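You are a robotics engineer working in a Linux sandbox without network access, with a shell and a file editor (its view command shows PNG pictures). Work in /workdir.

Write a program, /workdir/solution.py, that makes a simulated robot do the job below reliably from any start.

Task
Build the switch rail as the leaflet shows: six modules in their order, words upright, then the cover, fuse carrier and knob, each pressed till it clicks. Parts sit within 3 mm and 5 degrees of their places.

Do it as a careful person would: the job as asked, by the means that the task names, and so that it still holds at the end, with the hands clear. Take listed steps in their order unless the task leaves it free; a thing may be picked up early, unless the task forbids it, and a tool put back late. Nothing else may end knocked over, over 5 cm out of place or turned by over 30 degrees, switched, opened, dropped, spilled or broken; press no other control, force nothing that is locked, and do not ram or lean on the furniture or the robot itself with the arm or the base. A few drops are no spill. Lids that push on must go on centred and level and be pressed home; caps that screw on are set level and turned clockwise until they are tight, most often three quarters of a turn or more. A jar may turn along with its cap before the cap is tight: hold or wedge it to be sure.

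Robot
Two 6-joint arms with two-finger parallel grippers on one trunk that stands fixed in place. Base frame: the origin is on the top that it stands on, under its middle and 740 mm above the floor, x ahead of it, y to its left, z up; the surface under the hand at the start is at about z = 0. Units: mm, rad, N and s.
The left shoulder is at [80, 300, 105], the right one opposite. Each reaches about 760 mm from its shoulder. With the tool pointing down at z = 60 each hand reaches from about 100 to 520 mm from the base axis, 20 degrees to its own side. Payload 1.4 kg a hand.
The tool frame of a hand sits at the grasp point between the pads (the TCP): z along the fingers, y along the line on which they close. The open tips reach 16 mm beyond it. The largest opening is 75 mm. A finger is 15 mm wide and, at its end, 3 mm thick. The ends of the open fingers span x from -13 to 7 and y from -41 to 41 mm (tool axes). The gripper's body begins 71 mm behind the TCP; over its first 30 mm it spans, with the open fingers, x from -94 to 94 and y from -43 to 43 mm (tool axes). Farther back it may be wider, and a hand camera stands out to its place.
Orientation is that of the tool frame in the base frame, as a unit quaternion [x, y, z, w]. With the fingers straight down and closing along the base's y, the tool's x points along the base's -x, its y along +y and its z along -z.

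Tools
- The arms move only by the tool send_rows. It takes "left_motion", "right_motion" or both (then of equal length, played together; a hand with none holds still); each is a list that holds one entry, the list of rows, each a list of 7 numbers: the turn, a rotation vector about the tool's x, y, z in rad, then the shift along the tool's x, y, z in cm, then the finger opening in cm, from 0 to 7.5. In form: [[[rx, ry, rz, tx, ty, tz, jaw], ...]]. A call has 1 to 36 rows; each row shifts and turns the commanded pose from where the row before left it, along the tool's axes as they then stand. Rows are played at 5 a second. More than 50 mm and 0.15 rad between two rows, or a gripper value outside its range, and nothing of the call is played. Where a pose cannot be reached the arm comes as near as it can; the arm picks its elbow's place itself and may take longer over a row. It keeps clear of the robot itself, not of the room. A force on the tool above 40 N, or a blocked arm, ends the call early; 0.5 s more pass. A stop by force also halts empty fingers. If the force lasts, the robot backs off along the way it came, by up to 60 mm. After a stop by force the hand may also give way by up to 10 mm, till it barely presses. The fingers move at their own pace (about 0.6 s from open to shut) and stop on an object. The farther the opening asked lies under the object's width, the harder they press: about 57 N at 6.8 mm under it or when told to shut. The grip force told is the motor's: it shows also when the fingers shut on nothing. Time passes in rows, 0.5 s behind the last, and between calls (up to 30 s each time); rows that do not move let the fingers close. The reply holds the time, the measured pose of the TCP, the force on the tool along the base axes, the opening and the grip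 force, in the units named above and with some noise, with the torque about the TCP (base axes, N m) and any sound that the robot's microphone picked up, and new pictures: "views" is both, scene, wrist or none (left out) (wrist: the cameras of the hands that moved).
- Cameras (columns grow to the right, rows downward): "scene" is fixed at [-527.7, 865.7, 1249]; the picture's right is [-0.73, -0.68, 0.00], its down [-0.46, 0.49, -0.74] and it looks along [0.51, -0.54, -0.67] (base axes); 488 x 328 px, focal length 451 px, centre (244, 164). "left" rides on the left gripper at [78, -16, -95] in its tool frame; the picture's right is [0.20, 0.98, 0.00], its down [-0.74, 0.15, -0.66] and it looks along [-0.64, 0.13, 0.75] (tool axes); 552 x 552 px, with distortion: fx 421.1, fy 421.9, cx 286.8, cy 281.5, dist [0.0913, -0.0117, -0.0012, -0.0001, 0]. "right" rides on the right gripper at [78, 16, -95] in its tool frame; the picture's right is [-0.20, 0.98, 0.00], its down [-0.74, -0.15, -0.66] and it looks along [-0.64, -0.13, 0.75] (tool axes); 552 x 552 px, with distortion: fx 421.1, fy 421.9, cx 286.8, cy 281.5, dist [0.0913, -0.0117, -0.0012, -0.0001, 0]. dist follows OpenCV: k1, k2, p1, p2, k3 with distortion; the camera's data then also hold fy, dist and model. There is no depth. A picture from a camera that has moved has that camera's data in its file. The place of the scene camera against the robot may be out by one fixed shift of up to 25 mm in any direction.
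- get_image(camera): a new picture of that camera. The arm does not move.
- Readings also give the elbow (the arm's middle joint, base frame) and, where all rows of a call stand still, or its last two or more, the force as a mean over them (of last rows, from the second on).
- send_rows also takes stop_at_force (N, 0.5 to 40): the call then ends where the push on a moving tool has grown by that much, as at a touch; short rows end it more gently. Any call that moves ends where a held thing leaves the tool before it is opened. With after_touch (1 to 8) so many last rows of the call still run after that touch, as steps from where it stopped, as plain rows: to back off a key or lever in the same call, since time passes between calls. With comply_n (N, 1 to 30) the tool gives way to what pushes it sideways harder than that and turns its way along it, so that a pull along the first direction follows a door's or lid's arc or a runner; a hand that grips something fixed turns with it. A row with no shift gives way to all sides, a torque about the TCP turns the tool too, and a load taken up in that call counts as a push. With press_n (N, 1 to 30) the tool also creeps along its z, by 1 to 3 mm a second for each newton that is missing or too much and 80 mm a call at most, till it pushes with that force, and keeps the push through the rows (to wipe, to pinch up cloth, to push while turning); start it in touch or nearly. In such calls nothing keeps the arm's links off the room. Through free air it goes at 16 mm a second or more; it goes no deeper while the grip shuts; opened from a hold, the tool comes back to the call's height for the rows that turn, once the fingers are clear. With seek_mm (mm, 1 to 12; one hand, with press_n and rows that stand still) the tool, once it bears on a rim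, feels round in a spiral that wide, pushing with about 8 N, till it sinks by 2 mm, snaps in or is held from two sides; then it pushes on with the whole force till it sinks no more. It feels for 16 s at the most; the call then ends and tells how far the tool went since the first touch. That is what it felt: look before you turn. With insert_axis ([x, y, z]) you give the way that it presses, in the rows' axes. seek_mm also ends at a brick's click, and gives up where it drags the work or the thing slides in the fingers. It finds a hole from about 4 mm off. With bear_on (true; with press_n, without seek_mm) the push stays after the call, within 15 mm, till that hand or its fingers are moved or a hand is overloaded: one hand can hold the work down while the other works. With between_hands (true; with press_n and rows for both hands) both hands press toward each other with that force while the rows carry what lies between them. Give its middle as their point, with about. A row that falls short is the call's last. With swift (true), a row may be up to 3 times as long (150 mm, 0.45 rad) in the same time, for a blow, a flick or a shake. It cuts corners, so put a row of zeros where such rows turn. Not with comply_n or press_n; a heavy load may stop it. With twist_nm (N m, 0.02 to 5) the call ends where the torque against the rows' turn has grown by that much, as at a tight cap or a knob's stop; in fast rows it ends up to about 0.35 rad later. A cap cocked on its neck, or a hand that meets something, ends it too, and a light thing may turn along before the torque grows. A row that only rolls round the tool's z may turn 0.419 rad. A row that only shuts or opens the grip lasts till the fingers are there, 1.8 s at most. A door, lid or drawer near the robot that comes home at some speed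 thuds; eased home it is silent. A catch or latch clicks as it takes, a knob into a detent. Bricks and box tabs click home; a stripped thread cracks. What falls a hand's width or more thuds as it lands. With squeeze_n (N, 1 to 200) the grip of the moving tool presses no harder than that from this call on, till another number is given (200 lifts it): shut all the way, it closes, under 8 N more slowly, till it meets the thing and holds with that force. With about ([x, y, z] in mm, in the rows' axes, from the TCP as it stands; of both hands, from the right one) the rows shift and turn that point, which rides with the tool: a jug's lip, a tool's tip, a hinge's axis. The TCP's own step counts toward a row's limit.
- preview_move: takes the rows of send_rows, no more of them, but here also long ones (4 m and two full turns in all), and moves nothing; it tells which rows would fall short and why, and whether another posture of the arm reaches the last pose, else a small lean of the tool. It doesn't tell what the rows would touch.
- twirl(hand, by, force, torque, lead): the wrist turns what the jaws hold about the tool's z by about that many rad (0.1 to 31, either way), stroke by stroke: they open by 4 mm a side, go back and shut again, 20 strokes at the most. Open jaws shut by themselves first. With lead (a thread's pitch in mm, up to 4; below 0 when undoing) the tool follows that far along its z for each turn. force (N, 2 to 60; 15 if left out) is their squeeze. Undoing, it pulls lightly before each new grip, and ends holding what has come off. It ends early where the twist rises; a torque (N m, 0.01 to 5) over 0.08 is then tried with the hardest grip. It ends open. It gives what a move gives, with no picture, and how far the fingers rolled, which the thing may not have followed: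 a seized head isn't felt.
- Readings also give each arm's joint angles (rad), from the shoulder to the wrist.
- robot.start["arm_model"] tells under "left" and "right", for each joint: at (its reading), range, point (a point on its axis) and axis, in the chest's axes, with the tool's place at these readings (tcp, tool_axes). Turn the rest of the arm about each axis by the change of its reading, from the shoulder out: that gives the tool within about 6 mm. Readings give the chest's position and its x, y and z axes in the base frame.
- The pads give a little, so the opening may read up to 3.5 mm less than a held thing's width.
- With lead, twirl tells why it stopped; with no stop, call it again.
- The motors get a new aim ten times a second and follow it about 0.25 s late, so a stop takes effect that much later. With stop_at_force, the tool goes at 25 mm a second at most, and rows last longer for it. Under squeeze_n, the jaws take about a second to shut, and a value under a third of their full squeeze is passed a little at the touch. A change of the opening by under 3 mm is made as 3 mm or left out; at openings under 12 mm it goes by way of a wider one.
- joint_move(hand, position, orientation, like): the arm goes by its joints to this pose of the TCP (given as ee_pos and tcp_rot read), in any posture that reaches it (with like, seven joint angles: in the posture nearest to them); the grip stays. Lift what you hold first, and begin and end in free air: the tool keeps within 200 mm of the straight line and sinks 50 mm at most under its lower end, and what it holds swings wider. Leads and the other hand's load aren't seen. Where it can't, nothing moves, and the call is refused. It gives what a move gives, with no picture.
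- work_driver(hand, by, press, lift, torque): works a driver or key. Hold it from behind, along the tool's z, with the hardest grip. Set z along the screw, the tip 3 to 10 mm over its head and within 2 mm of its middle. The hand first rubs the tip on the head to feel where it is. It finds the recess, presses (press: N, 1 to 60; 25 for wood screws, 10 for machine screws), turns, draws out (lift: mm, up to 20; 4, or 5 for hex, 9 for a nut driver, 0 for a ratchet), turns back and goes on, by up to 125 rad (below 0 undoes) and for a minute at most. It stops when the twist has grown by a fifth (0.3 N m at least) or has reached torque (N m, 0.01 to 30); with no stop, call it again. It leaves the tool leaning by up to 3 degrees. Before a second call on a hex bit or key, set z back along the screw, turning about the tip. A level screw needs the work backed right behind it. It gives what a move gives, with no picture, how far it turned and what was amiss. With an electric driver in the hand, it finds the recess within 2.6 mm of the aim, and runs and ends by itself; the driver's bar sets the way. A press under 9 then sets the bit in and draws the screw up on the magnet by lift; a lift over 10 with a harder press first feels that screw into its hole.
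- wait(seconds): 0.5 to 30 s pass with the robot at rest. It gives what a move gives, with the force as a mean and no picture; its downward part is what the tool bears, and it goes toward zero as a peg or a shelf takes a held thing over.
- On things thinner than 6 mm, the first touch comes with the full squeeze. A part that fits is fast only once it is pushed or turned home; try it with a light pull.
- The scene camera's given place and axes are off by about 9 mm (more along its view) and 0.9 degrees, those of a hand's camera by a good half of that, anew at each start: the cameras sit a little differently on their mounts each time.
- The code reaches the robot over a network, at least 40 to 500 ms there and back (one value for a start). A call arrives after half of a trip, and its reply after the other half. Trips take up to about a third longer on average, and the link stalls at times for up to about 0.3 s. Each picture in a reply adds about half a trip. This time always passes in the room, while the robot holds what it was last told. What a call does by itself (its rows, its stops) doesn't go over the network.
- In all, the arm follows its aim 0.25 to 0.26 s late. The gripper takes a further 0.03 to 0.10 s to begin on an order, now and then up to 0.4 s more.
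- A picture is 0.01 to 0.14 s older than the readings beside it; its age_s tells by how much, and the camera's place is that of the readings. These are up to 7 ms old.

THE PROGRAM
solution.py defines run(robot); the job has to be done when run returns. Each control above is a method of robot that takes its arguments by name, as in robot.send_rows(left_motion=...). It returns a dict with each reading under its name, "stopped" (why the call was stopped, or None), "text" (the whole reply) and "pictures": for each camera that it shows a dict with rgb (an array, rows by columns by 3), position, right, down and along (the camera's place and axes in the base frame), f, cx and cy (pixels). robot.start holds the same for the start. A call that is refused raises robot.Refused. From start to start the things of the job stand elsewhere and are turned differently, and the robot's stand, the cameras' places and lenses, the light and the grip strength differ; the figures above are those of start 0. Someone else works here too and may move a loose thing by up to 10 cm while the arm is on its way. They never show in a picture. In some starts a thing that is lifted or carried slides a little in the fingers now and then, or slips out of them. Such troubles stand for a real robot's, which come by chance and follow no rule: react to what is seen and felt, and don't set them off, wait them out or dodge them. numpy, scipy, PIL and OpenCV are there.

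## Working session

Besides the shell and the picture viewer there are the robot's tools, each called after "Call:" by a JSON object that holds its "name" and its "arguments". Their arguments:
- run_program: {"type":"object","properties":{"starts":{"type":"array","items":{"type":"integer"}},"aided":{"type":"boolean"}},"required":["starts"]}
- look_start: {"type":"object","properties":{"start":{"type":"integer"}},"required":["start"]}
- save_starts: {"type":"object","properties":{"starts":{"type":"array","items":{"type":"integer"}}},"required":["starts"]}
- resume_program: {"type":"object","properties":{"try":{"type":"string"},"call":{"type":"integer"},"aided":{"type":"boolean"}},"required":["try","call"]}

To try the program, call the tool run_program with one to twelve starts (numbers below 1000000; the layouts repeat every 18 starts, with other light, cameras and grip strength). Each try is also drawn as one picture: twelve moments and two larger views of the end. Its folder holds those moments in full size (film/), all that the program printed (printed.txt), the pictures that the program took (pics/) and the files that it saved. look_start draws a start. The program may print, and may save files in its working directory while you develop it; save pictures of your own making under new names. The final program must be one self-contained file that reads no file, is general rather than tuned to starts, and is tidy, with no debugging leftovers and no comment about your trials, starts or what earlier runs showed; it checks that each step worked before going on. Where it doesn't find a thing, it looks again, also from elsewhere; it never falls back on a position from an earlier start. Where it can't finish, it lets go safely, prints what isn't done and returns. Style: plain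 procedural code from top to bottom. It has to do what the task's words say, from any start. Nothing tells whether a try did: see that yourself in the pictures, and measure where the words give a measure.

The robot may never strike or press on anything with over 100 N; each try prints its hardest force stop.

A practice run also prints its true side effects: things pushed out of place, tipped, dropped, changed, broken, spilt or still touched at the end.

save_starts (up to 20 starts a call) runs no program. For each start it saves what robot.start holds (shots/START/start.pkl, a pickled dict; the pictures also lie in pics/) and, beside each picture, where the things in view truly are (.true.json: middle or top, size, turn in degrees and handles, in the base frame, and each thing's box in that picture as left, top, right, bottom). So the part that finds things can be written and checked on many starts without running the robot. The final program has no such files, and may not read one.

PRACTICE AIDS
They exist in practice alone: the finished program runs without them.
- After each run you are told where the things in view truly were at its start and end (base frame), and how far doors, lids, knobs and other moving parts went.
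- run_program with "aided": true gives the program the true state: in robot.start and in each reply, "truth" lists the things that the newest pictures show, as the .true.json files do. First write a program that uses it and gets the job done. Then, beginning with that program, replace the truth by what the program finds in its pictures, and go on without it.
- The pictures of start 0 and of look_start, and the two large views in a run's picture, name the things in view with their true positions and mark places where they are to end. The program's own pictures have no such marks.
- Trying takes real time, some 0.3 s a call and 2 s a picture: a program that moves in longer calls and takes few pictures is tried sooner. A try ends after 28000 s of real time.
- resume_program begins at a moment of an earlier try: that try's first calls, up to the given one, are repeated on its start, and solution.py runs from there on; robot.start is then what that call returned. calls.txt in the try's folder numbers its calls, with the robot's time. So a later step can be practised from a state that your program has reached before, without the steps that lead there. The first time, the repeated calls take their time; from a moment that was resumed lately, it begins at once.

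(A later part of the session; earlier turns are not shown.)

```bash
cd /workdir/dev; cat src/0*.py src/1_shapes.py src/2_arms.py
```

```text
"""Builds the appliance switch rail: six modules, the cover, the fuse carrier and the knob.

The hand cameras are calibrated on the fingers and the arms on the rail. Every part is found by
fitting its shape to the pictures, regrasped on the mat until it can be taken from above the right
way round, steered into its seat by sight and pressed till it clicks. Units: mm, rad and N.
"""
import cv2
import numpy as np
from scipy.sparse.csgraph import dijkstra
from scipy.spatial import cKDTree
from scipy.spatial.transform import Rotation

DEG = np.pi / 180
HANDS = ("left", "right")
OTHER = {"left": "right", "right": "left"}
DOWN = np.diag([-1.0, 1.0, -1.0])
TIP = 16


class Setback(Exception):
    """A step did not work out; the caller looks again and plans anew."""


class Lost(Setback):
    """A part is not where it was thought to be."""


class Unseen(Setback):
    """A part does not show anywhere on the mat."""


# ---------------------------------------------------------------- poses

def spin(axis, angle):
    """Rotation matrices about the x (0), y (1) or z (2) axis."""
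    angle = np.asarray(angle, float)
    i, j = (axis + 1) % 3, (axis + 2) % 3
    R = np.zeros(angle.shape + (3, 3))
    R[..., axis, axis] = 1
    R[..., i, i] = R[..., j, j] = np.cos(angle)
    R[..., j, i], R[..., i, j] = np.sin(angle), -np.sin(angle)
    return R


def turn(vector):
    return Rotation.from_rotvec(vector).as_matrix()


def rotvec(R):
    return Rotation.from_matrix(R).as_rotvec()


def frame(R=np.eye(3), p=(0, 0, 0)):
    R, p = np.asarray(R), np.asarray(p)
    M = np.zeros(np.broadcast_shapes(R.shape[:-2], p.shape[:-1]) + (4, 4))
    M[..., :3, :3], M[..., :3, 3], M[..., 3, 3] = R, p, 1
    return M


def shift(x=0, y=0, z=0):
    return frame(p=(x, y, z))


def inv(M):
    return np.linalg.inv(M)


def apply(M, points):
    """The points (n, 3) as moved by one pose or by each of many."""
    points = np.asarray(points, float)
    if points.ndim == 1:
        return M[..., :3, :3] @ points + M[..., :3, 3]
    return points @ np.swapaxes(M[..., :3, :3], -1, -2) + M[..., None, :3, 3]


def nudge(M, step, pivot):
    """M shifted by step[:3] and turned by step[3:] about the pivot."""
    R = turn(step[3:])
    return frame(R, pivot - R @ pivot + step[:3]) @ M


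def offset(A, B, at=(0, 0, 0)):
    """The shift (of their own point `at`) and the turn that take pose A to pose B."""
    return np.r_[apply(B, at) - apply(A, at), rotvec(B[:3, :3] @ A[:3, :3].T)]


def size(vector):
    return float(np.linalg.norm(vector))


# ---------------------------------------------------------------- shapes

(MAT, BLACK, WHITE, GREY, RED, BLUE, GREEN, YELLOW, WOOD, CARD, ORANGE, SLATE, PAPER, METAL,
 MIRROR) = range(15)

# Mean and spread of log brightness, greenness and warmth, each against the mat's.
PAINTS = np.array([
    [[-0.15, 0.000, 0.00], [0.45, 0.022, 0.045]],
    [[-1.10, -0.100, -0.01], [0.45, 0.050, 0.075]],
    [[0.25, -0.107, 0.035], [0.40, 0.026, 0.055]],
    [[-0.15, -0.112, -0.02], [0.35, 0.026, 0.055]],
    [[-0.60, -0.480, 0.95], [0.45, 0.140, 0.300]],
    [[-0.45, -0.170, -0.80], [0.45, 0.060, 0.260]],
    [[-0.40, 0.450, -0.18], [0.45, 0.170, 0.130]],
    [[-0.35, 0.390, 1.40], [0.45, 0.140, 0.330]],
    [[-0.20, -0.047, 0.50], [0.45, 0.030, 0.100]],
    [[-0.25, -0.110, 0.68], [0.45, 0.040, 0.170]],
    [[-0.20, -0.200, 1.35], [0.45, 0.090, 0.300]],
    [[-0.30, -0.120, -0.04], [0.35, 0.026, 0.055]],
    [[0.15, -0.105, 0.08], [0.40, 0.028, 0.070]],
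    [[0.10, -0.112, 0.00], [0.85, 0.030, 0.060]],
    [[-0.30, -0.035, -0.01], [0.65, 0.055, 0.065]]], np.float32)


def solid(low, high, paint, side=None):
    """The convex piece between two matching flat outlines."""
    low, high = np.array(low, float), np.array(high, float)
    corners = np.vstack([low, high])
    cap = np.cross(low[1] - low[0], low[2] - low[1])
    normals = np.vstack([np.cross(np.roll(low, -1, 0) - low, high - low), cap, cap])
    anchors = np.vstack([low, high[0], low[0]])
    outward = np.sign(((anchors - corners.mean(0)) * normals).sum(1))
    normals *= (outward / np.linalg.norm(normals, axis=1))[:, None]
    return dict(corners=corners, normals=normals, offsets=(normals * anchors).sum(1),
                starts=np.vstack([low, high, low]),
                ends=np.vstack([np.roll(low, -1, 0), np.roll(high, -1, 0), high]),
                paints=np.array([paint if side is None else side] * len(low) + [paint] * 2))


def box(sx, sy, z0, z1, paint, side=None, x=0, y=0, taper=0):
    signs = np.array([[-1, -1, 0], [1, -1, 0], [1, 1, 0], [-1, 1, 0]])
    outline = signs * [sx / 2, sy / 2, 0]
    return solid(outline - taper * signs + [x, y, z0], outline + [x, y, z1], paint, side)


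def drum(d0, d1, z0, z1, paint, side=None, sides=20):
    ring = spin(2, np.arange(sides) * 2 * np.pi / sides)[:, :, 0] / 2
    return solid(ring * d0 + [0, 0, z0], ring * d1 + [0, 0, z1], paint, side)


def pierced(sx, sy, hx, hy, places, z0, z1, paint, side=None):
    """A slab with a row of hx by hy holes."""
    bounds = np.r_[-sx / 2, np.add.outer(places, [-hx / 2, hx / 2]).ravel(), sx / 2].reshape(-1, 2)
    return ([box(sx, (sy - hy) / 2, z0, z1, paint, side, y=s * (sy + hy) / 4) for s in (-1, 1)]
            + [box(b - a, hy, z0, z1, paint, side, x=(a + b) / 2) for a, b in bounds])


def moved(pieces, M):
    out = []
    for piece in pieces:
        normals = piece["normals"] @ M[:3, :3].T
        out.append(dict(piece, normals=normals, offsets=piece["offsets"] + normals @ M[:3, 3],
                        **{key: apply(M, piece[key]) for key in ("corners", "starts", "ends")}))
    return out


def corners_of(pieces):
    return np.vstack([piece["corners"] for piece in pieces])


def middle_of(pieces):
    corners = corners_of(pieces)
    return (corners.min(0) + corners.max(0)) / 2


def module(paint, *top):
    """A module: x across it, y towards the top of its word, z up from its foot."""
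    return [box(21.8, 39.8, 0, 1.9, BLACK, taper=1.8), box(21.8, 39.8, 1.9, 21.7, BLACK),
            box(27.9, 45.9, 21.7, 24, paint), *top]


def bezel(paint):
    return [box(24.1, 32.1, 24, 31.4, paint), box(21, 29, 31.4, 33.1, paint, taper=-1.55)]


def fingers(opening):
    """Both fingers in the tool frame, from their sections (z, x from, x to, inside, outside)."""
    sections = [(14, -5, 6, 0, 2.75), (-1.5, -19.2, 5.9, 0.15, 5.65), (-12.8, -29.6, 5.9, 0.9, 7.65),
                (-52.2, -65, 5.9, 3.3, 24.5), (-69.5, -94, 5.9, 3.3, 25)]
    out = []
    for s in (-1, 1):
        rings = [[[x, s * (opening / 2 + y), z] for x, y in ((a, i), (b, i), (b, o), (a, o))]
                 for z, a, b, i, o in sections]
        out += [solid(low, high, BLACK) for low, high in zip(rings, rings[1:])]
    return out


BAYS = (np.arange(6) - 2.5) * 31
RAIL_TOP = 42
ROCKERS = {"red oven module": RED, "blue fridge module": BLUE,
           "green washer module": GREEN, "yellow hood module": YELLOW}
FUSE, DIMMER = "white fuse module", "grey dimmer module"
COVER, CARRIER, KNOB = "cover", "fuse carrier", "knob"
MODULES = [FUSE, *ROCKERS, DIMMER]
PARTS = [*MODULES, COVER, CARRIER, KNOB]

SHAPES = {
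    FUSE: module(WHITE, *pierced(24, 32, 10.6, 25, [0], 24, 32.5, WHITE)),
    **{name: module(WHITE, *bezel(WHITE), box(18.6, 25.4, 33.1, 38.3, paint))
       for name, paint in ROCKERS.items()},
    DIMMER: module(GREY, *bezel(GREY), drum(5.9, 5.9, 33.1, 45.5, METAL, MIRROR, 12)),
    COVER: pierced(218, 58, 26, 33.8, BAYS, 0, 8, METAL, MIRROR),
    CARRIER: [box(9.8, 24.1, 0, 1.3, BLACK, taper=1.3), box(9.8, 24.1, 1.3, 7.8, BLACK),
              box(15.9, 27, 7.8, 18, BLACK), box(13.7, 24.8, 18, 19, BLACK, taper=-1.1)],
    KNOB: [drum(27.4, 27.1, 0, 16.5, METAL, MIRROR), drum(27.1, 24.1, 16.5, 18, METAL)],
    "rail": [*pierced(211.7, 51.9, 22.5, 40.5, BAYS, 12, RAIL_TOP, SLATE, BLACK),
             box(207, 47, 12, RAIL_TOP - 23, BLACK), box(283, 80, 0.5, 12, WOOD),
             *[box(10.8, 47.8, RAIL_TOP, RAIL_TOP + 2, SLATE, BLACK, x=x) for x in (-99.7, 99.7)],
             *[box(119.7, 12.6, 12, 22, WOOD, y=y) for y in (-32.7, 32.7)],
             *moved([drum(15, 20, 0, 22, ORANGE, sides=10)], frame(spin(1, 90 * DEG), (-128, 0, 27.5)))],
    "carton": [box(130, 360, 0, 60, CARD)],
    "leaflet": [solid([[-210, 0, 0], [210, 0, 0], [210, 195, 0], [-210, 195, 0]],
                      [[-210, 130, 265], [210, 130, 265], [210, 135, 265], [-210, 135, 265]], PAPER)],
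}

# Where each part belongs in the rail's frame, whose x runs from the orange gland to the far end.
SEATS = {**{name: shift(x, 0, RAIL_TOP - 22) for name, x in zip(MODULES, BAYS)},
         COVER: shift(0, 0, RAIL_TOP + 2), CARRIER: shift(BAYS[0], 0, RAIL_TOP + 3),
         KNOB: shift(BAYS[5], 0, RAIL_TOP + 11)}


def rests_of(name):
    """The poses in which a part can lie on the mat, upright first."""
    if name in MODULES:
        tilts = [(1, 0), (1, -82.3), (1, 82.3), (0, 82.3), (0, -82.3), (1, 133 if name == DIMMER else 180)]
    elif name == CARRIER:
        tilts = [(1, 0), (1, 90), (1, -90), (1, 70.5), (1, -70.5), (0, 90), (0, -90), (1, 180)]
    else:
        tilts = [(1, 0), (1, 180)] + [(1, 90)] * (name == KNOB)
    out = []
    for axis, angle in tilts:
        M = frame(spin(axis, angle * DEG))
        x, y, _ = apply(M, middle_of(SHAPES[name]))
        out.append(shift(-x, -y, -apply(M, corners_of(SHAPES[name]))[:, 2].min()) @ M)
    return np.array(out)


RESTS = {name: rests_of(name) for name in PARTS}
MIDDLES = {name: middle_of(pieces) for name, pieces in SHAPES.items()}


# ---------------------------------------------------------------- arms

HOME = np.array([0, 0, np.pi / 2, np.pi / 2, np.pi / 2, 0])
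PARKED = np.array([-0.8, -0.2, 1.85, 1.25, np.pi / 2, 0])
JOINT_AXES = (2, 1, 1, 1, 0, 2)


def read_pose(reply, hand):
    return frame(Rotation.from_quat(reply[hand + "_tcp_rot"]).as_matrix(), reply[hand + "_ee_pos"])


def given_camera(picture):
    axes = np.c_[picture["right"], picture["down"], picture["along"]]
    return frame(Rotation.from_matrix(axes).as_matrix(), picture["position"])


def read_arm(start, hand):
    """The arm's geometry at the HOME angles, with room for its calibration."""
    model, joints = start["arm_model"][hand], [0, 1, 3, 4, 5, 6]
    chest = np.array(start["chest position"])
    points, axes = np.array(model["point"])[joints] + chest, np.array(model["axis"])[joints]
    M = np.eye(4)
    for i, angle in enumerate(HOME - np.array(model["at"])[joints]):
        step = nudge(np.eye(4), np.r_[0, 0, 0, axes[i] * angle], points[i])
        points[i], axes[i], M = apply(M, points[i]), M[:3, :3] @ axes[i], M @ step
    mount = inv(read_pose(start, hand)) @ given_camera(start["pictures"][hand])
    return dict(points=points, signs=np.round(axes.sum(1)), limits=np.array(model["range"])[joints],
                tool=frame(DOWN, apply(M, np.array(model["tcp"]) + chest)), given_mount=mount,
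                mount=mount, errors=np.zeros(12), jaw=75.0, mat=None, view=None, load=None)


def chain(arm, q):
    """The tool's pose and each joint's point and axis at the joint angles q."""
    M, points, axes = frame(p=np.zeros(q.shape[:-1] + (3,))), [], []
    for i, (point, axis, sign) in enumerate(zip(arm["points"], JOINT_AXES, arm["signs"])):
        points.append(apply(M, point))
        axes.append(M[..., :3, axis] * sign)
        R = spin(axis, sign * (q[..., i] - HOME[i]))
        M = M @ frame(R, point - R @ point)
    return M @ arm["tool"], np.stack(points, -2), np.stack(axes, -2)


def solve(arm, G):
    """The joint angles for tool poses G, and how far from full stretch the arm is."""
    p = arm["points"]
    wrist = np.array([p[5, 0], p[0, 1], p[4, 2]])
    R = G[..., :3, :3] @ DOWN
    W = G[..., :3, 3] + R @ (wrist - arm["tool"][:3, 3]) - [p[0, 0], p[0, 1], 0]
    yaw = np.arctan2(W[..., 1], W[..., 0])
    R = spin(2, -yaw) @ R
    pitch, roll = np.arctan2(R[..., 0, 2], R[..., 2, 2]), np.arctan2(R[..., 1, 0], R[..., 1, 1])
    lean = -np.arcsin(np.clip(R[..., 1, 2], -1, 1))
    base, upper, fore, hand = (v[2] + 1j * v[0] for v in (p[1], p[2] - p[1], p[3] - p[2], wrist - p[3]))
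    span = W[..., 2] + 1j * (np.hypot(W[..., 0], W[..., 1]) + p[0, 0]) - base - hand * np.exp(1j * pitch)
    bend = (abs(span) ** 2 - abs(upper) ** 2 - abs(fore) ** 2) / (2 * abs(upper) * abs(fore))
    elbow = np.arccos(np.clip(bend, -1, 1)) - np.angle(fore / upper)
    shoulder = np.angle(span / (upper + fore * np.exp(1j * elbow)))
    angles = np.stack([yaw, shoulder, elbow, pitch - shoulder - elbow, lean, roll], -1)
    return HOME + arm["signs"] * angles, 2 * (1 - abs(bend))


def trim_of(arm):
    return frame(turn(arm["errors"][9:]), arm["errors"][6:9])


def true_tool(arm, q):
    """Where the tool really is when the motors read q."""
    return chain(arm, q + arm["errors"][:6])[0] @ trim_of(arm)


def reach(arm, G):
    """The motor angles that really put the tool at G, and their margin to the arm's limits."""
    q, slack = solve(arm, G @ inv(trim_of(arm)))
    q = q - arm["errors"][:6]
    return q, np.minimum(slack, np.minimum(q - arm["limits"][:, 0], arm["limits"][:, 1] - q).min(-1))


def angles_now(job, hand):
    return solve(job["arms"][hand], read_pose(job["reply"], hand))[0]


def tool_now(job, hand):
    return true_tool(job["arms"][hand], angles_now(job, hand))


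def width_now(job, hand):
    return job["reply"][hand + "_grip_width"]


# ---------------------------------------------------------------- clearance

def hand_balls(opening):
    """Balls (x, y, z, radius) that cover the gripper, its camera and the wrist."""
    balls = []
    for z in (TIP, 11, 6, 0, -6, -12, -22, -32, -42, -52, -62):
        back = np.interp(-z, [-TIP, 13, 52, 70], [-6, -30, -65, -94])
        thick = np.interp(-z, [-TIP, 13, 52], [3, 7.7, 24.5])
        balls += [(x, s * (opening / 2 + y), z, 0.07 * (TIP - z)) for s in (-1, 1)
                  for x in (6, (6 + back) / 2, back) for y in ([thick] if z < 0 else [0, thick])]
    balls += [(x, y, -84, 22) for x in (-80, -50, -20, 8) for y in (-52, -18, 18, 52)]
    balls += [(86, y, -109, 26) for y in (-16, 16)]
    return np.array(balls + [(45, 0, -118, 24), (-55, 0, -125, 50), (-44, 0, -195, 85)])


def block(M, pieces):
    """The box round some pieces, as (pose, half sizes, rounding)."""
    corners = corners_of(pieces)
    return M @ frame(p=middle_of(pieces)), np.ptp(corners, axis=0) / 2, 0


def rod(a, b, radius):
    a, b = np.array(a, float), np.array(b, float)
    R = Rotation.align_vectors([b - a], [[0, 0, 1]])[0].as_matrix()
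    return frame(R, (a + b) / 2), np.array([0, 0, size(b - a) / 2]), radius


def trunk_blocks(job):
    """The robot's mast, and the posts and feet of its arms."""
    blocks = [rod((0, 0, -50), (0, 0, 400), 54)]
    for arm in job["arms"].values():
        x, y, _ = arm["points"][0]
        blocks += [rod((x, y, -50), (x + 20, y, 115), 50), (shift(x, y), np.array([40, 102, 8]), 0)]
    return blocks


def fixed_blocks(job):
    """The trunk, the rail with what it holds, the cartons and the leaflet."""
    blocks = trunk_blocks(job)
    if job["rail"] is not None:
        rail = SHAPES["rail"]
        groups = [rail[:9], rail[10:11], rail[13:15], rail[15:]]
        blocks += [block(job["rail"], pieces) for pieces in groups]
        blocks += [block(job["rail"] @ SEATS[name], SHAPES[name]) for name in job["seated"]]
    for kind, M in job["furniture"]:
        if kind == "leaflet":
            slope = frame(spin(0, -np.arctan2(130, 265)))
            blocks.append((M @ slope @ shift(0, 60, 130), np.array([213, 60, 170]), 0))
        else:
            blocks.append(block(M, SHAPES[kind]))
    return blocks


def part_blocks(job, but=None):
    return [block(M, SHAPES[name]) for name, M in job["loose"].items() if name != but]


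def arm_blocks(job, hand, q=None):
    """An arm as an obstacle to the other one, as it stands or at the motor angles q."""
    tool, joints, _ = chain(job["arms"][hand], angles_now(job, hand) if q is None else q)
    return [rod(joints[1], joints[2], 50), rod(joints[2], joints[3], 50), rod(joints[3], joints[5], 70),
            (tool @ shift(0, 0, -60), np.array([105, 65, 75]), 0)]


def gaps(points, blocks):
    """The distance of each point from the nearest block, up to 150 mm."""
    flat = points.reshape(-1, 3).astype(np.float32)
    out = np.full(len(flat), 150, np.float32)
    for M, half, rounding in blocks:
        local = np.abs((flat - M[:3, 3].astype(np.float32)) @ M[:3, :3].astype(np.float32))
        x, y, z = (local[:, i] - np.float32(half[i]) for i in range(3))
        outside = np.sqrt(np.maximum(x, 0) ** 2 + np.maximum(y, 0) ** 2 + np.maximum(z, 0) ** 2)
        out = np.minimum(out, outside + np.minimum(np.maximum(np.maximum(x, y), z), 0) - rounding)
    return out.reshape(points.shape[:-1])


def clearance(G, balls, blocks):
    """For each tool pose, the smallest gap between the balls and the blocks or, the tips apart, the mat."""
    points = apply(G, balls[:, :3])
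    above = np.where(balls[:, 3] < 1.5, 150, points[..., 2])
    return (np.minimum(gaps(points, blocks), above) - balls[:, 3]).min(-1)


def own_gap(arm, q, G):
    """The gap between the gripper and its own upper arm."""
    joints = chain(arm, q)[1]
    a, d = joints[..., 1:2, :], joints[..., 2:3, :] - joints[..., 1:2, :]
    points = apply(G, [(86, 0, -109), (0, 55, -84), (0, -55, -84), (-80, 55, -84), (-80, -55, -84)]) - a
    along = np.clip((points * d).sum(-1, keepdims=True) / (d * d).sum(-1, keepdims=True), 0, 1)
    return np.minimum(np.linalg.norm(points - along * d, axis=-1).min(-1) - 80, 100 * (2.85 - q[..., 2]))


# ---------------------------------------------------------------- moves

def send(job, hand, rows, **options):
    """Plays rows, keeps the readings and notes clicks."""
    for first in range(0, len(rows), 36):
        part = [[float(v) for v in row] for row in rows[first:first + 36]]
        job["reply"] = job["robot"].send_rows(**{hand + "_motion": [part]}, **options)
        job["clicks"] += any(word in job["reply"].get("heard", "") for word in ("snap", "click"))
        if job["reply"].get("heard") or job["reply"]["stopped"]: print("    t%.0f" % job["reply"]["t"], job["reply"].get("heard"), (job["reply"]["stopped"] or "")[:110], job["reply"][hand + "_wrist_force"])  #DBG
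        if "short" in job["reply"]["text"]: print("    SHORT", [l[:170] for l in job["reply"]["text"].split("\n") if "short" in l], angles_now(job, hand))  #DBG
        if job["reply"]["stopped"]:
            break
    return job["reply"]


def still(job, hand, count):
    return [[0, 0, 0, 0, 0, 0, job["arms"][hand]["jaw"] / 10]] * count


def rows_through(job, hand, path, pace):
    """Rows from where the motors stand through the motor angles in path, pace mm at most each."""
    poses = chain(job["arms"][hand], np.array([angles_now(job, hand), *path]))[0]
    rows = []
    for A, B in zip(poses, poses[1:]):
        twist, step = rotvec(A[:3, :3].T @ B[:3, :3]), B[:3, 3] - A[:3, 3]
        count = int(max(size(twist) / 0.14, size(step) / pace)) + 1
        for i in range(count):
            R = A[:3, :3] @ turn(twist * i / count)
            rows.append([*twist / count, *R.T @ step / count / 10, job["arms"][hand]["jaw"] / 10])
    return rows


def glide(job, hand, goal, pace=12, **options):
    """Moves the tool straight to a nearby pose; tells whether it got there without a stop."""
    arm = job["arms"][hand]
    q = np.clip(reach(arm, goal)[0], *arm["limits"].T)
    return not send(job, hand, rows_through(job, hand, [q], pace) + still(job, hand, 1), **options)["stopped"]


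def set_jaw(job, hand, opening, **options):
    job["arms"][hand]["jaw"] = float(np.clip(opening, 0, 75))
    send(job, hand, still(job, hand, 3), **options)
    return width_now(job, hand)


def moving_balls(job, hand):
    """The gripper's balls, with those of the part that it holds."""
    arm = job["arms"][hand]
    balls, load = hand_balls(max(width_now(job, hand), arm["jaw"])), arm["load"]
    if load is not None:
        points = apply(load["pose"], edge_samples(SHAPES[load["name"]], 25)[0])
        balls = np.vstack([balls, np.c_[points, np.full(len(points), 2.0)]])
    return balls


def room_gauge(job, hand, other=None):
    """A function that tells, for motor angles, the gripper's gaps to things, the mat and its own arm."""
    arm = job["arms"][hand]
    blocks = fixed_blocks(job) + part_blocks(job) + arm_blocks(job, OTHER[hand], other)
    balls = moving_balls(job, hand)

    def room(q):
        G = true_tool(arm, q)
        points = apply(G, balls[:, :3])
        return np.c_[(gaps(points, blocks) - balls[:, 3]).min(1),
                     (points[..., 2] - balls[:, 3]).min(1) - job["floor"], own_gap(arm, q, G)]
    return room


def route(job, hand, goal):
    """Motor angles along a short and clear way to the goal, through raised or random postures."""
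    arm, room, weights = job["arms"][hand], room_gauge(job, hand), np.array([1, 1, 1, 0.6, 0.6, 0.4])
    ends = np.array([angles_now(job, hand), reach(arm, goal)[0]])
    raised = reach(arm, np.array([shift(z=z) @ G for G in (tool_now(job, hand), goal) for z in (20, 45, 80, 130)]))[0]
    drawn = ends[0] + job["dice"].random((200, 1)) * (ends[1] - ends[0]) + job["dice"].normal(0, 0.33, (200, 6))
    vias = np.clip(np.vstack([raised, drawn]), arm["limits"][:, 0] + 0.03, arm["limits"][:, 1] - 0.03)
    vias = vias[(room(vias).min(1) > 12) & (room(vias)[:, 1] < 220) & (reach(arm, true_tool(arm, vias))[1] > 0.02)]
    nodes, at_ends = np.vstack([ends, vias[:70]]), room(ends)

    def leg(i, j):
        count = int(np.abs((nodes[j] - nodes[i]) * weights).max() / 0.03) + 1
        return np.linspace(nodes[i], nodes[j], count + 1)[1:]

    def shortfall(path):
        from_ends = np.abs(path[:, None] - ends).max(2, keepdims=True) * 60 + at_ends - 1
        return max(0, (np.minimum(from_ends.min(1), 12) - room(path)).max())

    costs = np.linalg.norm((nodes[:, None] - nodes) * weights, axis=2) + 0.05
    checked, best = {}, (np.inf, None)
    for _ in range(150):
        onward, way = dijkstra(costs, indices=1, return_predecessors=True)[1], [0]
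        while way[-1] != 1:
            way.append(onward[way[-1]])
        legs = list(zip(way, way[1:]))
        fresh = [pair for pair in legs if pair not in checked]
        for i, j in fresh:
            checked[i, j] = checked[j, i] = shortfall(leg(i, j))
            costs[i, j] = costs[j, i] = costs[i, j] + checked[i, j] / 3
        if max(checked[pair] for pair in legs) < 7:
            best = min(best, (sum(costs[pair] for pair in legs), legs))
        if not fresh:
            break
    if best[1] is None:
        raise Setback("no clear way for the %s hand" % hand)
    return [q for pair in best[1] for q in leg(*pair)[::-2][::-1]]


def travel(job, hand, goal):
    """Moves the tool to the goal round everything that is known to be in the way."""
    rows = rows_through(job, hand, route(job, hand, goal), 40)
    stopped = send(job, hand, rows + still(job, hand, 1))["stopped"]
    miss = offset(tool_now(job, hand), goal)
    if stopped or size(miss[:3]) > 15 or size(miss[3:]) > 0.1:
        raise Setback("the %s hand did not get there (%s)" % (hand, stopped or "it fell short"))


def park(job, hand):
    """Folds an arm away on its own side."""
    if np.abs(angles_now(job, hand) - PARKED).max() > 0.1:
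        travel(job, hand, true_tool(job["arms"][hand], PARKED))

cat: 'src/0*.py': No such file or directory
```

```bash
cd /workdir/dev; cat src/3_vision.py
```

```text
# ---------------------------------------------------------------- pictures

def project(K, points):
    return points[..., :2] / points[..., 2:] * [K[0, 0], K[1, 1]] + K[:2, 2]


def rays(K, pixels):
    flat = (pixels - K[:2, 2]) / [K[0, 0], K[1, 1]]
    return np.concatenate([flat, np.ones(flat.shape[:-1] + (1,))], -1)


def sample(image, pixels):
    """The image at any pixel positions (rows, columns, 2); zero outside it."""
    pixels = np.clip(pixels, -1e4, 1e4).astype(np.float32)
    return cv2.remap(image, pixels[..., 0], pixels[..., 1], cv2.INTER_LINEAR)


def disc(radius):
    return cv2.getStructuringElement(cv2.MORPH_ELLIPSE, (2 * int(radius) + 1,) * 2)


def cast(pieces, origins, directions):
    """The depth, paint and normal of what each ray hits first (MAT where it hits nothing)."""
    count = len(directions)
    depth, paint, normal = np.full(count, np.inf), np.zeros(count, int), np.zeros((count, 3))
    origins, directions = np.atleast_2d(origins).T.astype(np.float32), directions.T.astype(np.float32)
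    for piece in pieces:
        normals = piece["normals"].astype(np.float32)
        slope = normals @ directions + np.float32(1e-12)
        t = (piece["offsets"].astype(np.float32)[:, None] - normals @ origins) / slope
        entries = np.where(slope < 0, t, -np.inf)
        entry = entries.max(0)
        hit = np.flatnonzero((entry < np.where(slope > 0, t, np.inf).min(0)) & (entry > 0) & (entry < depth))
        face = entries[:, hit].argmax(0)
        depth[hit], paint[hit], normal[hit] = entry[hit], piece["paints"][face], piece["normals"][face]
    return depth, paint, normal


def silhouette(view, pieces, M, grow=0):
    """The pixels that the pieces cover at the pose M in the camera's frame."""
    mask = np.zeros(view["rgb"].shape[:2], np.uint8)
    for piece in pieces:
        a, b = apply(M, piece["starts"]), apply(M, piece["ends"])
        cut = (a[:, 2] > 5) != (b[:, 2] > 5)
        crossings = a[cut] + (b - a)[cut] * (5 - a[cut, 2:]) / (b - a)[cut, 2:]
        points = np.vstack([a[a[:, 2] > 5], b[b[:, 2] > 5], crossings])
        if len(points) > 2:
            outline = cv2.convexHull(np.round(project(view["K"], points) * 8).astype(np.int32))
            cv2.fillConvexPoly(mask, outline, 1, shift=3)
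    return (cv2.dilate(mask, disc(grow)) if grow else mask) > 0


def paint_scores(arm, rgb, free):
    """How well each pixel (at half size) fits each paint: 0 for the best paint, down to -4."""
    logs = np.log(cv2.pyrDown(rgb.astype(np.float32)) + 8)
    colour = logs @ np.float32([[1 / 3, -0.5, 1], [1 / 3, 1, 0], [1 / 3, -0.5, -1]])
    pixels = colour[free[::2, ::2]]
    mat = pixels[(pixels[:, 1] > 0.06) & (pixels[:, 1] < 0.22) & (abs(pixels[:, 2] - 0.05) < 0.27)]
    if len(mat) > 3000 or arm["mat"] is None:
        arm["mat"] = np.median(mat if len(mat) else pixels, axis=0)
    colour = colour - arm["mat"]
    grain = np.clip(np.exp(-0.9 * (colour[..., :1] + 0.6)), 1, 2.5) ** np.float32([0, 1, 1])
    fits = np.array([-0.5 * (((colour - mean) / spread / grain) ** 2).sum(2) for mean, spread in PAINTS])
    return np.clip(fits - fits[:MIRROR].max(0), -4, 0).astype(np.float16)


def make_view(job, hand, picture):
    """A hand camera's picture, straightened, with what the fitting needs."""
    arm = job["arms"][hand]
    K = np.array([[picture["f"], 0, picture["cx"] - 0.5],
                  [0, picture.get("fy", picture["f"]), picture["cy"] - 0.5], [0, 0, 1]])
    straighten = lambda image: cv2.undistort(image, K, np.array(picture.get("dist", np.zeros(5)), float))
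    rgb = straighten(picture["rgb"])
    inside = cv2.erode(straighten(np.full(rgb.shape[:2], 255, np.uint8)), disc(4), borderValue=0) > 250
    roots = 16 * np.sqrt(cv2.GaussianBlur(rgb.astype(np.float32), (0, 0), 0.6) + 4)
    tones = roots @ np.float32([[1 / 3, -0.75, 0.8], [1 / 3, 1.5, 0], [1 / 3, -0.75, -0.8]])
    tones[..., 1:] = cv2.GaussianBlur(tones[..., 1:], (0, 0), 0.6)
    view = dict(hand=hand, K=K, rgb=rgb, tones=tones, inside=inside, opening=width_now(job, hand),
                q=solve(arm, given_camera(picture) @ inv(arm["given_mount"]))[0])
    gripper = fingers(view["opening"]) + [box(122, 160, -100, -62, BLACK, x=-39)]
    view["free"] = inside & ~silhouette(view, gripper, inv(arm["mount"]), 5)
    view["scores"] = paint_scores(arm, rgb, view["free"])
    return view


def look(job, hand):
    return make_view(job, hand, job["robot"].get_image(camera=hand)["pictures"][hand])


def camera_of(job, view):
    arm = job["arms"][view["hand"]]
    return true_tool(arm, view["q"]) @ arm["mount"]


def paint_gain(view, paint, free):
    """What each pixel gains from being taken for this paint rather than for the background."""
    scores = view["scores"]
    gain = scores[paint].astype(np.float32) - np.maximum(scores[MAT].astype(np.float32), -2)
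    return np.where(free[::2, ::2], gain, 0).astype(np.float32)


# ---------------------------------------------------------------- fitting shapes

def match(view, camera, pieces, poses, free, span, grain):
    """Slides each pose over the picture by up to span mm, in steps of grain mm, keeping its height.

    Returns (gain in square mm, pose) for each, the best first.
    """
    K, seen = view["K"], inv(camera) @ poses
    middles = apply(seen, middle_of(pieces))
    depth = middles[:, 2].mean()
    if depth < 40:
        return []
    stride, steps = grain * K[0, 0] / depth, int(span / grain)
    corners = apply(seen, corners_of(pieces)).reshape(-1, 3)
    pixels = project(K, np.c_[corners[:, :2], np.maximum(corners[:, 2], 20)])
    low = np.maximum(pixels.min(0), -steps * stride)
    counts = ((np.minimum(pixels.max(0), np.array(free.shape[::-1]) + steps * stride) - low) / stride + 2).astype(int)
    if counts.min() < 3:
        return []
    wide = low + stride * np.dstack(np.meshgrid(*[np.arange(-steps, n + steps) for n in counts]))
    beams = rays(K, wide[steps:steps + counts[1], steps:steps + counts[0]]).reshape(-1, 3)
    origins = np.repeat(inv(seen)[:, :3, 3], len(beams), axis=0)
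    drawn = cast(pieces, origins, (beams @ seen[:, :3, :3]).reshape(-1, 3))[1].reshape(-1, *counts[::-1])
    gains = {paint: sample(cv2.GaussianBlur(paint_gain(view, paint, free), (0, 0), stride / 6), wide / 2)
             for paint in np.unique(drawn) if paint != MAT}
    found = []
    for pose, middle, picture in zip(poses, middles, drawn):
        total = np.zeros((2 * steps + 1,) * 2, np.float32)
        for paint, gain in gains.items():
            total += cv2.matchTemplate(gain, (picture == paint).astype(np.float32), cv2.TM_CCORR)
        row, column = np.unravel_index(total.argmax(), total.shape)
        beam = camera[:3, :3] @ rays(K, project(K, middle) + (np.array([column, row]) - steps) * stride)
        old = apply(camera, middle)
        if beam[2] < -0.1:
            new = camera[:3, 3] + beam * (old[2] - camera[2, 3]) / beam[2]
            found.append((total.max() * grain ** 2, frame(p=new - old) @ pose))
    return sorted(found, key=lambda item: -item[0])


def edge_samples(pieces, spacing):
    """Points along all edges of the pieces, and the edges' directions there."""
    a, b = (np.vstack([piece[key] for piece in pieces]) for key in ("starts", "ends"))
    lengths = np.linalg.norm(b - a, axis=1)
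    counts = np.maximum(1, np.round(lengths / spacing)).astype(int)
    edge = np.repeat(np.arange(len(a)), counts)
    share = np.concatenate([(np.arange(n) + 0.5) / n for n in counts])
    return a[edge] + (b - a)[edge] * share[:, None], ((b - a) / lengths[:, None])[edge]


def visible_edges(view, pieces, M, points, directions, free, crowd, screens=()):
    """The edge points that show at the pose M: their numbers, pixels, normals and both paints.

    Creases within crowd pixels of a change of paint are left out, as they would be taken for it.
    """
    K, seen = view["K"], apply(M, points)
    index = np.flatnonzero(seen[:, 2] > 20)
    pixels = project(K, seen[index])
    shown = sample(free.astype(np.float32), pixels[None])[0] > 0.99 if len(index) else np.zeros(0, bool)
    index, pixels = index[shown], pixels[shown]
    along = project(K, seen[index] + 0.1 * directions[index] @ M[:3, :3].T) - pixels
    normals = np.c_[-along[:, 1], along[:, 0]] / (np.linalg.norm(along, axis=1)[:, None] + 1e-12)
    (d1, p1, n1), (d2, p2, n2) = (cast(pieces, inv(M)[:3, 3], rays(K, pixels + s * normals) @ M[:3, :3])
                                  for s in (-0.1, 0.1))
    near = np.minimum(d1, d2)
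    keep = abs(near - seen[index, 2]) < 0.6
    keep &= (p1 != p2) | (np.maximum(d1, d2) > near + 0.8) | ((n1 * n2).sum(1) < 0.8)
    keep &= cast(screens, np.zeros(3), rays(K, pixels))[0] > near - 1
    strong = keep & (p1 != p2)
    if strong.any():
        keep &= strong | (cKDTree(pixels[strong]).query(pixels)[0] > crowd)
    return index[keep], pixels[keep], normals[keep], p1[keep], p2[keep]


def find_edges(view, pixels, normals, before, after, span):
    """How far along its normal each edge lies in the picture, and how clear it is (0 to 1)."""
    steps = np.arange(-span - 1.5, span + 1.6, 0.5)
    line = pixels[:, None] + steps[:, None] * normals[:, None]
    profile = sum(sample(view["tones"], line + k * normals[:, None, ::-1] * [1, -1]) for k in (-1.5, 0, 1.5)) / 3
    slope, steps = profile[:, 3:] - profile[:, :-3], (steps[3:] + steps[:-3]) / 2
    strength = np.linalg.norm(slope, axis=2)
    expected = (PAINTS[after, 0] - PAINTS[before, 0]) / (PAINTS[after, 1] ** 2 + PAINTS[before, 1] ** 2)
    fitting = (slope * (expected * [1, 0.4, 0.8])[:, None]).sum(2) >= 0
    fitting |= (np.maximum(before, after) == MIRROR)[:, None]
    peak = (strength[:, 1:-1] >= strength[:, 2:]) & (strength[:, 1:-1] > strength[:, :-2]) & fitting[:, 1:-1]
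    merit = peak * np.sqrt(strength[:, 1:-1]) * np.exp(-0.5 * (steps[1:-1] / span) ** 2)
    row, best = np.arange(len(pixels)), merit.argmax(1) + 1
    a, b, c = strength[row, best - 1], strength[row, best], strength[row, best + 1]
    clear = np.clip((b - 3) / 8, 0, 1) * (merit.max(1) > 0)
    return np.where(clear > 0, steps[best] + 0.25 * (a - c) / np.minimum(a - 2 * b + c, -1e-6), span), clear


def fit_edges(sights, pose, pivot, slack, spans, spacing):
    """Refines a pose on the edges in some pictures; returns it and the share of edges that agree.

    Each sight is (view, camera, pieces, free pixels, pieces that may hide them). slack is how far
    the pose may be off, in mm and rad along the axes of the frame that it is given in.
    """
    samples = [edge_samples(sight[2], spacing) for sight in sights]
    prior, stiffness = pose, 1 / np.square(slack)
    for span in spans:
        found = []
        for (view, camera, pieces, free, screens), (points, directions) in zip(sights, samples):
            index, pixels, normals, before, after = visible_edges(
                view, pieces, inv(camera) @ pose, points, directions, free, span + 4, moved(screens, inv(camera)))
            if len(index) < 15:
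                return pose, 0.0
            away, clear = find_edges(view, pixels, normals, before, after, span)
            faint = (before == after) | ((np.maximum(before, after) == MIRROR) & (np.minimum(before, after) == MAT))
            found.append((view["K"], camera, points[index], normals, (pixels * normals).sum(1) + away, clear, faint))
        for _ in range(4):
            centre = apply(pose, pivot)
            H, g, agreeing, counted = np.diag(stiffness), stiffness * offset(pose, prior, pivot), 0, 0
            for K, camera, points, normals, target, clear, faint in found:
                placed = apply(pose, points)
                seen = apply(inv(camera), placed)
                miss = target - (project(K, seen) * normals).sum(1)
                pull = normals * [K[0, 0], K[1, 1]] / seen[:, 2:]
                pull = np.c_[pull, -(pull * seen[:, :2]).sum(1) / seen[:, 2]] @ camera[:3, :3].T
                J = np.c_[pull, np.cross(placed - centre, pull)]
                weight = clear / (1 + (4 * miss / span) ** 2) * 200 / max(len(miss), 100)
                H, g = H + J.T @ (J * weight[:, None]), g + J.T @ (weight * miss)
                worth = np.where(faint, 0.3, 1)
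                agreeing, counted = agreeing + (worth * (abs(miss) < 1.2) * (clear > 0.1)).sum(), counted + worth.sum()
            pose = nudge(pose, np.linalg.solve(H, g), centre)
    return pose, agreeing / counted


def paint_agreement(view, camera, pieces, pose, free):
    """The share of the shape that shows, and how well its paints fit there (0 to 1, the worst counting double)."""
    M = inv(camera) @ pose
    corners = apply(M, corners_of(pieces))
    if corners[:, 2].min() < 10:
        return 0.0, 0.0
    outline = project(view["K"], corners)
    pixels = np.dstack(np.meshgrid(*np.linspace(outline.min(0), outline.max(0), 60).T))
    paints = cast(pieces, inv(M)[:3, 3], rays(view["K"], pixels).reshape(-1, 3) @ M[:3, :3])[1].reshape(60, 60)
    shown = (paints != MAT) & (sample(free.astype(np.float32), pixels) > 0.5)
    if not shown.any():
        return 0.0, 0.0
    fits = [1 + sample(view["scores"][paint].astype(np.float32), pixels / 2)[shown & (paints == paint)] / 4
            for paint in np.unique(paints[shown])]
    worst = min(fit.mean() for fit in fits if len(fit) > 0.05 * shown.sum())
    return shown.sum() / (paints != MAT).sum(), (np.concatenate(fits).mean() + worst) / 2
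```

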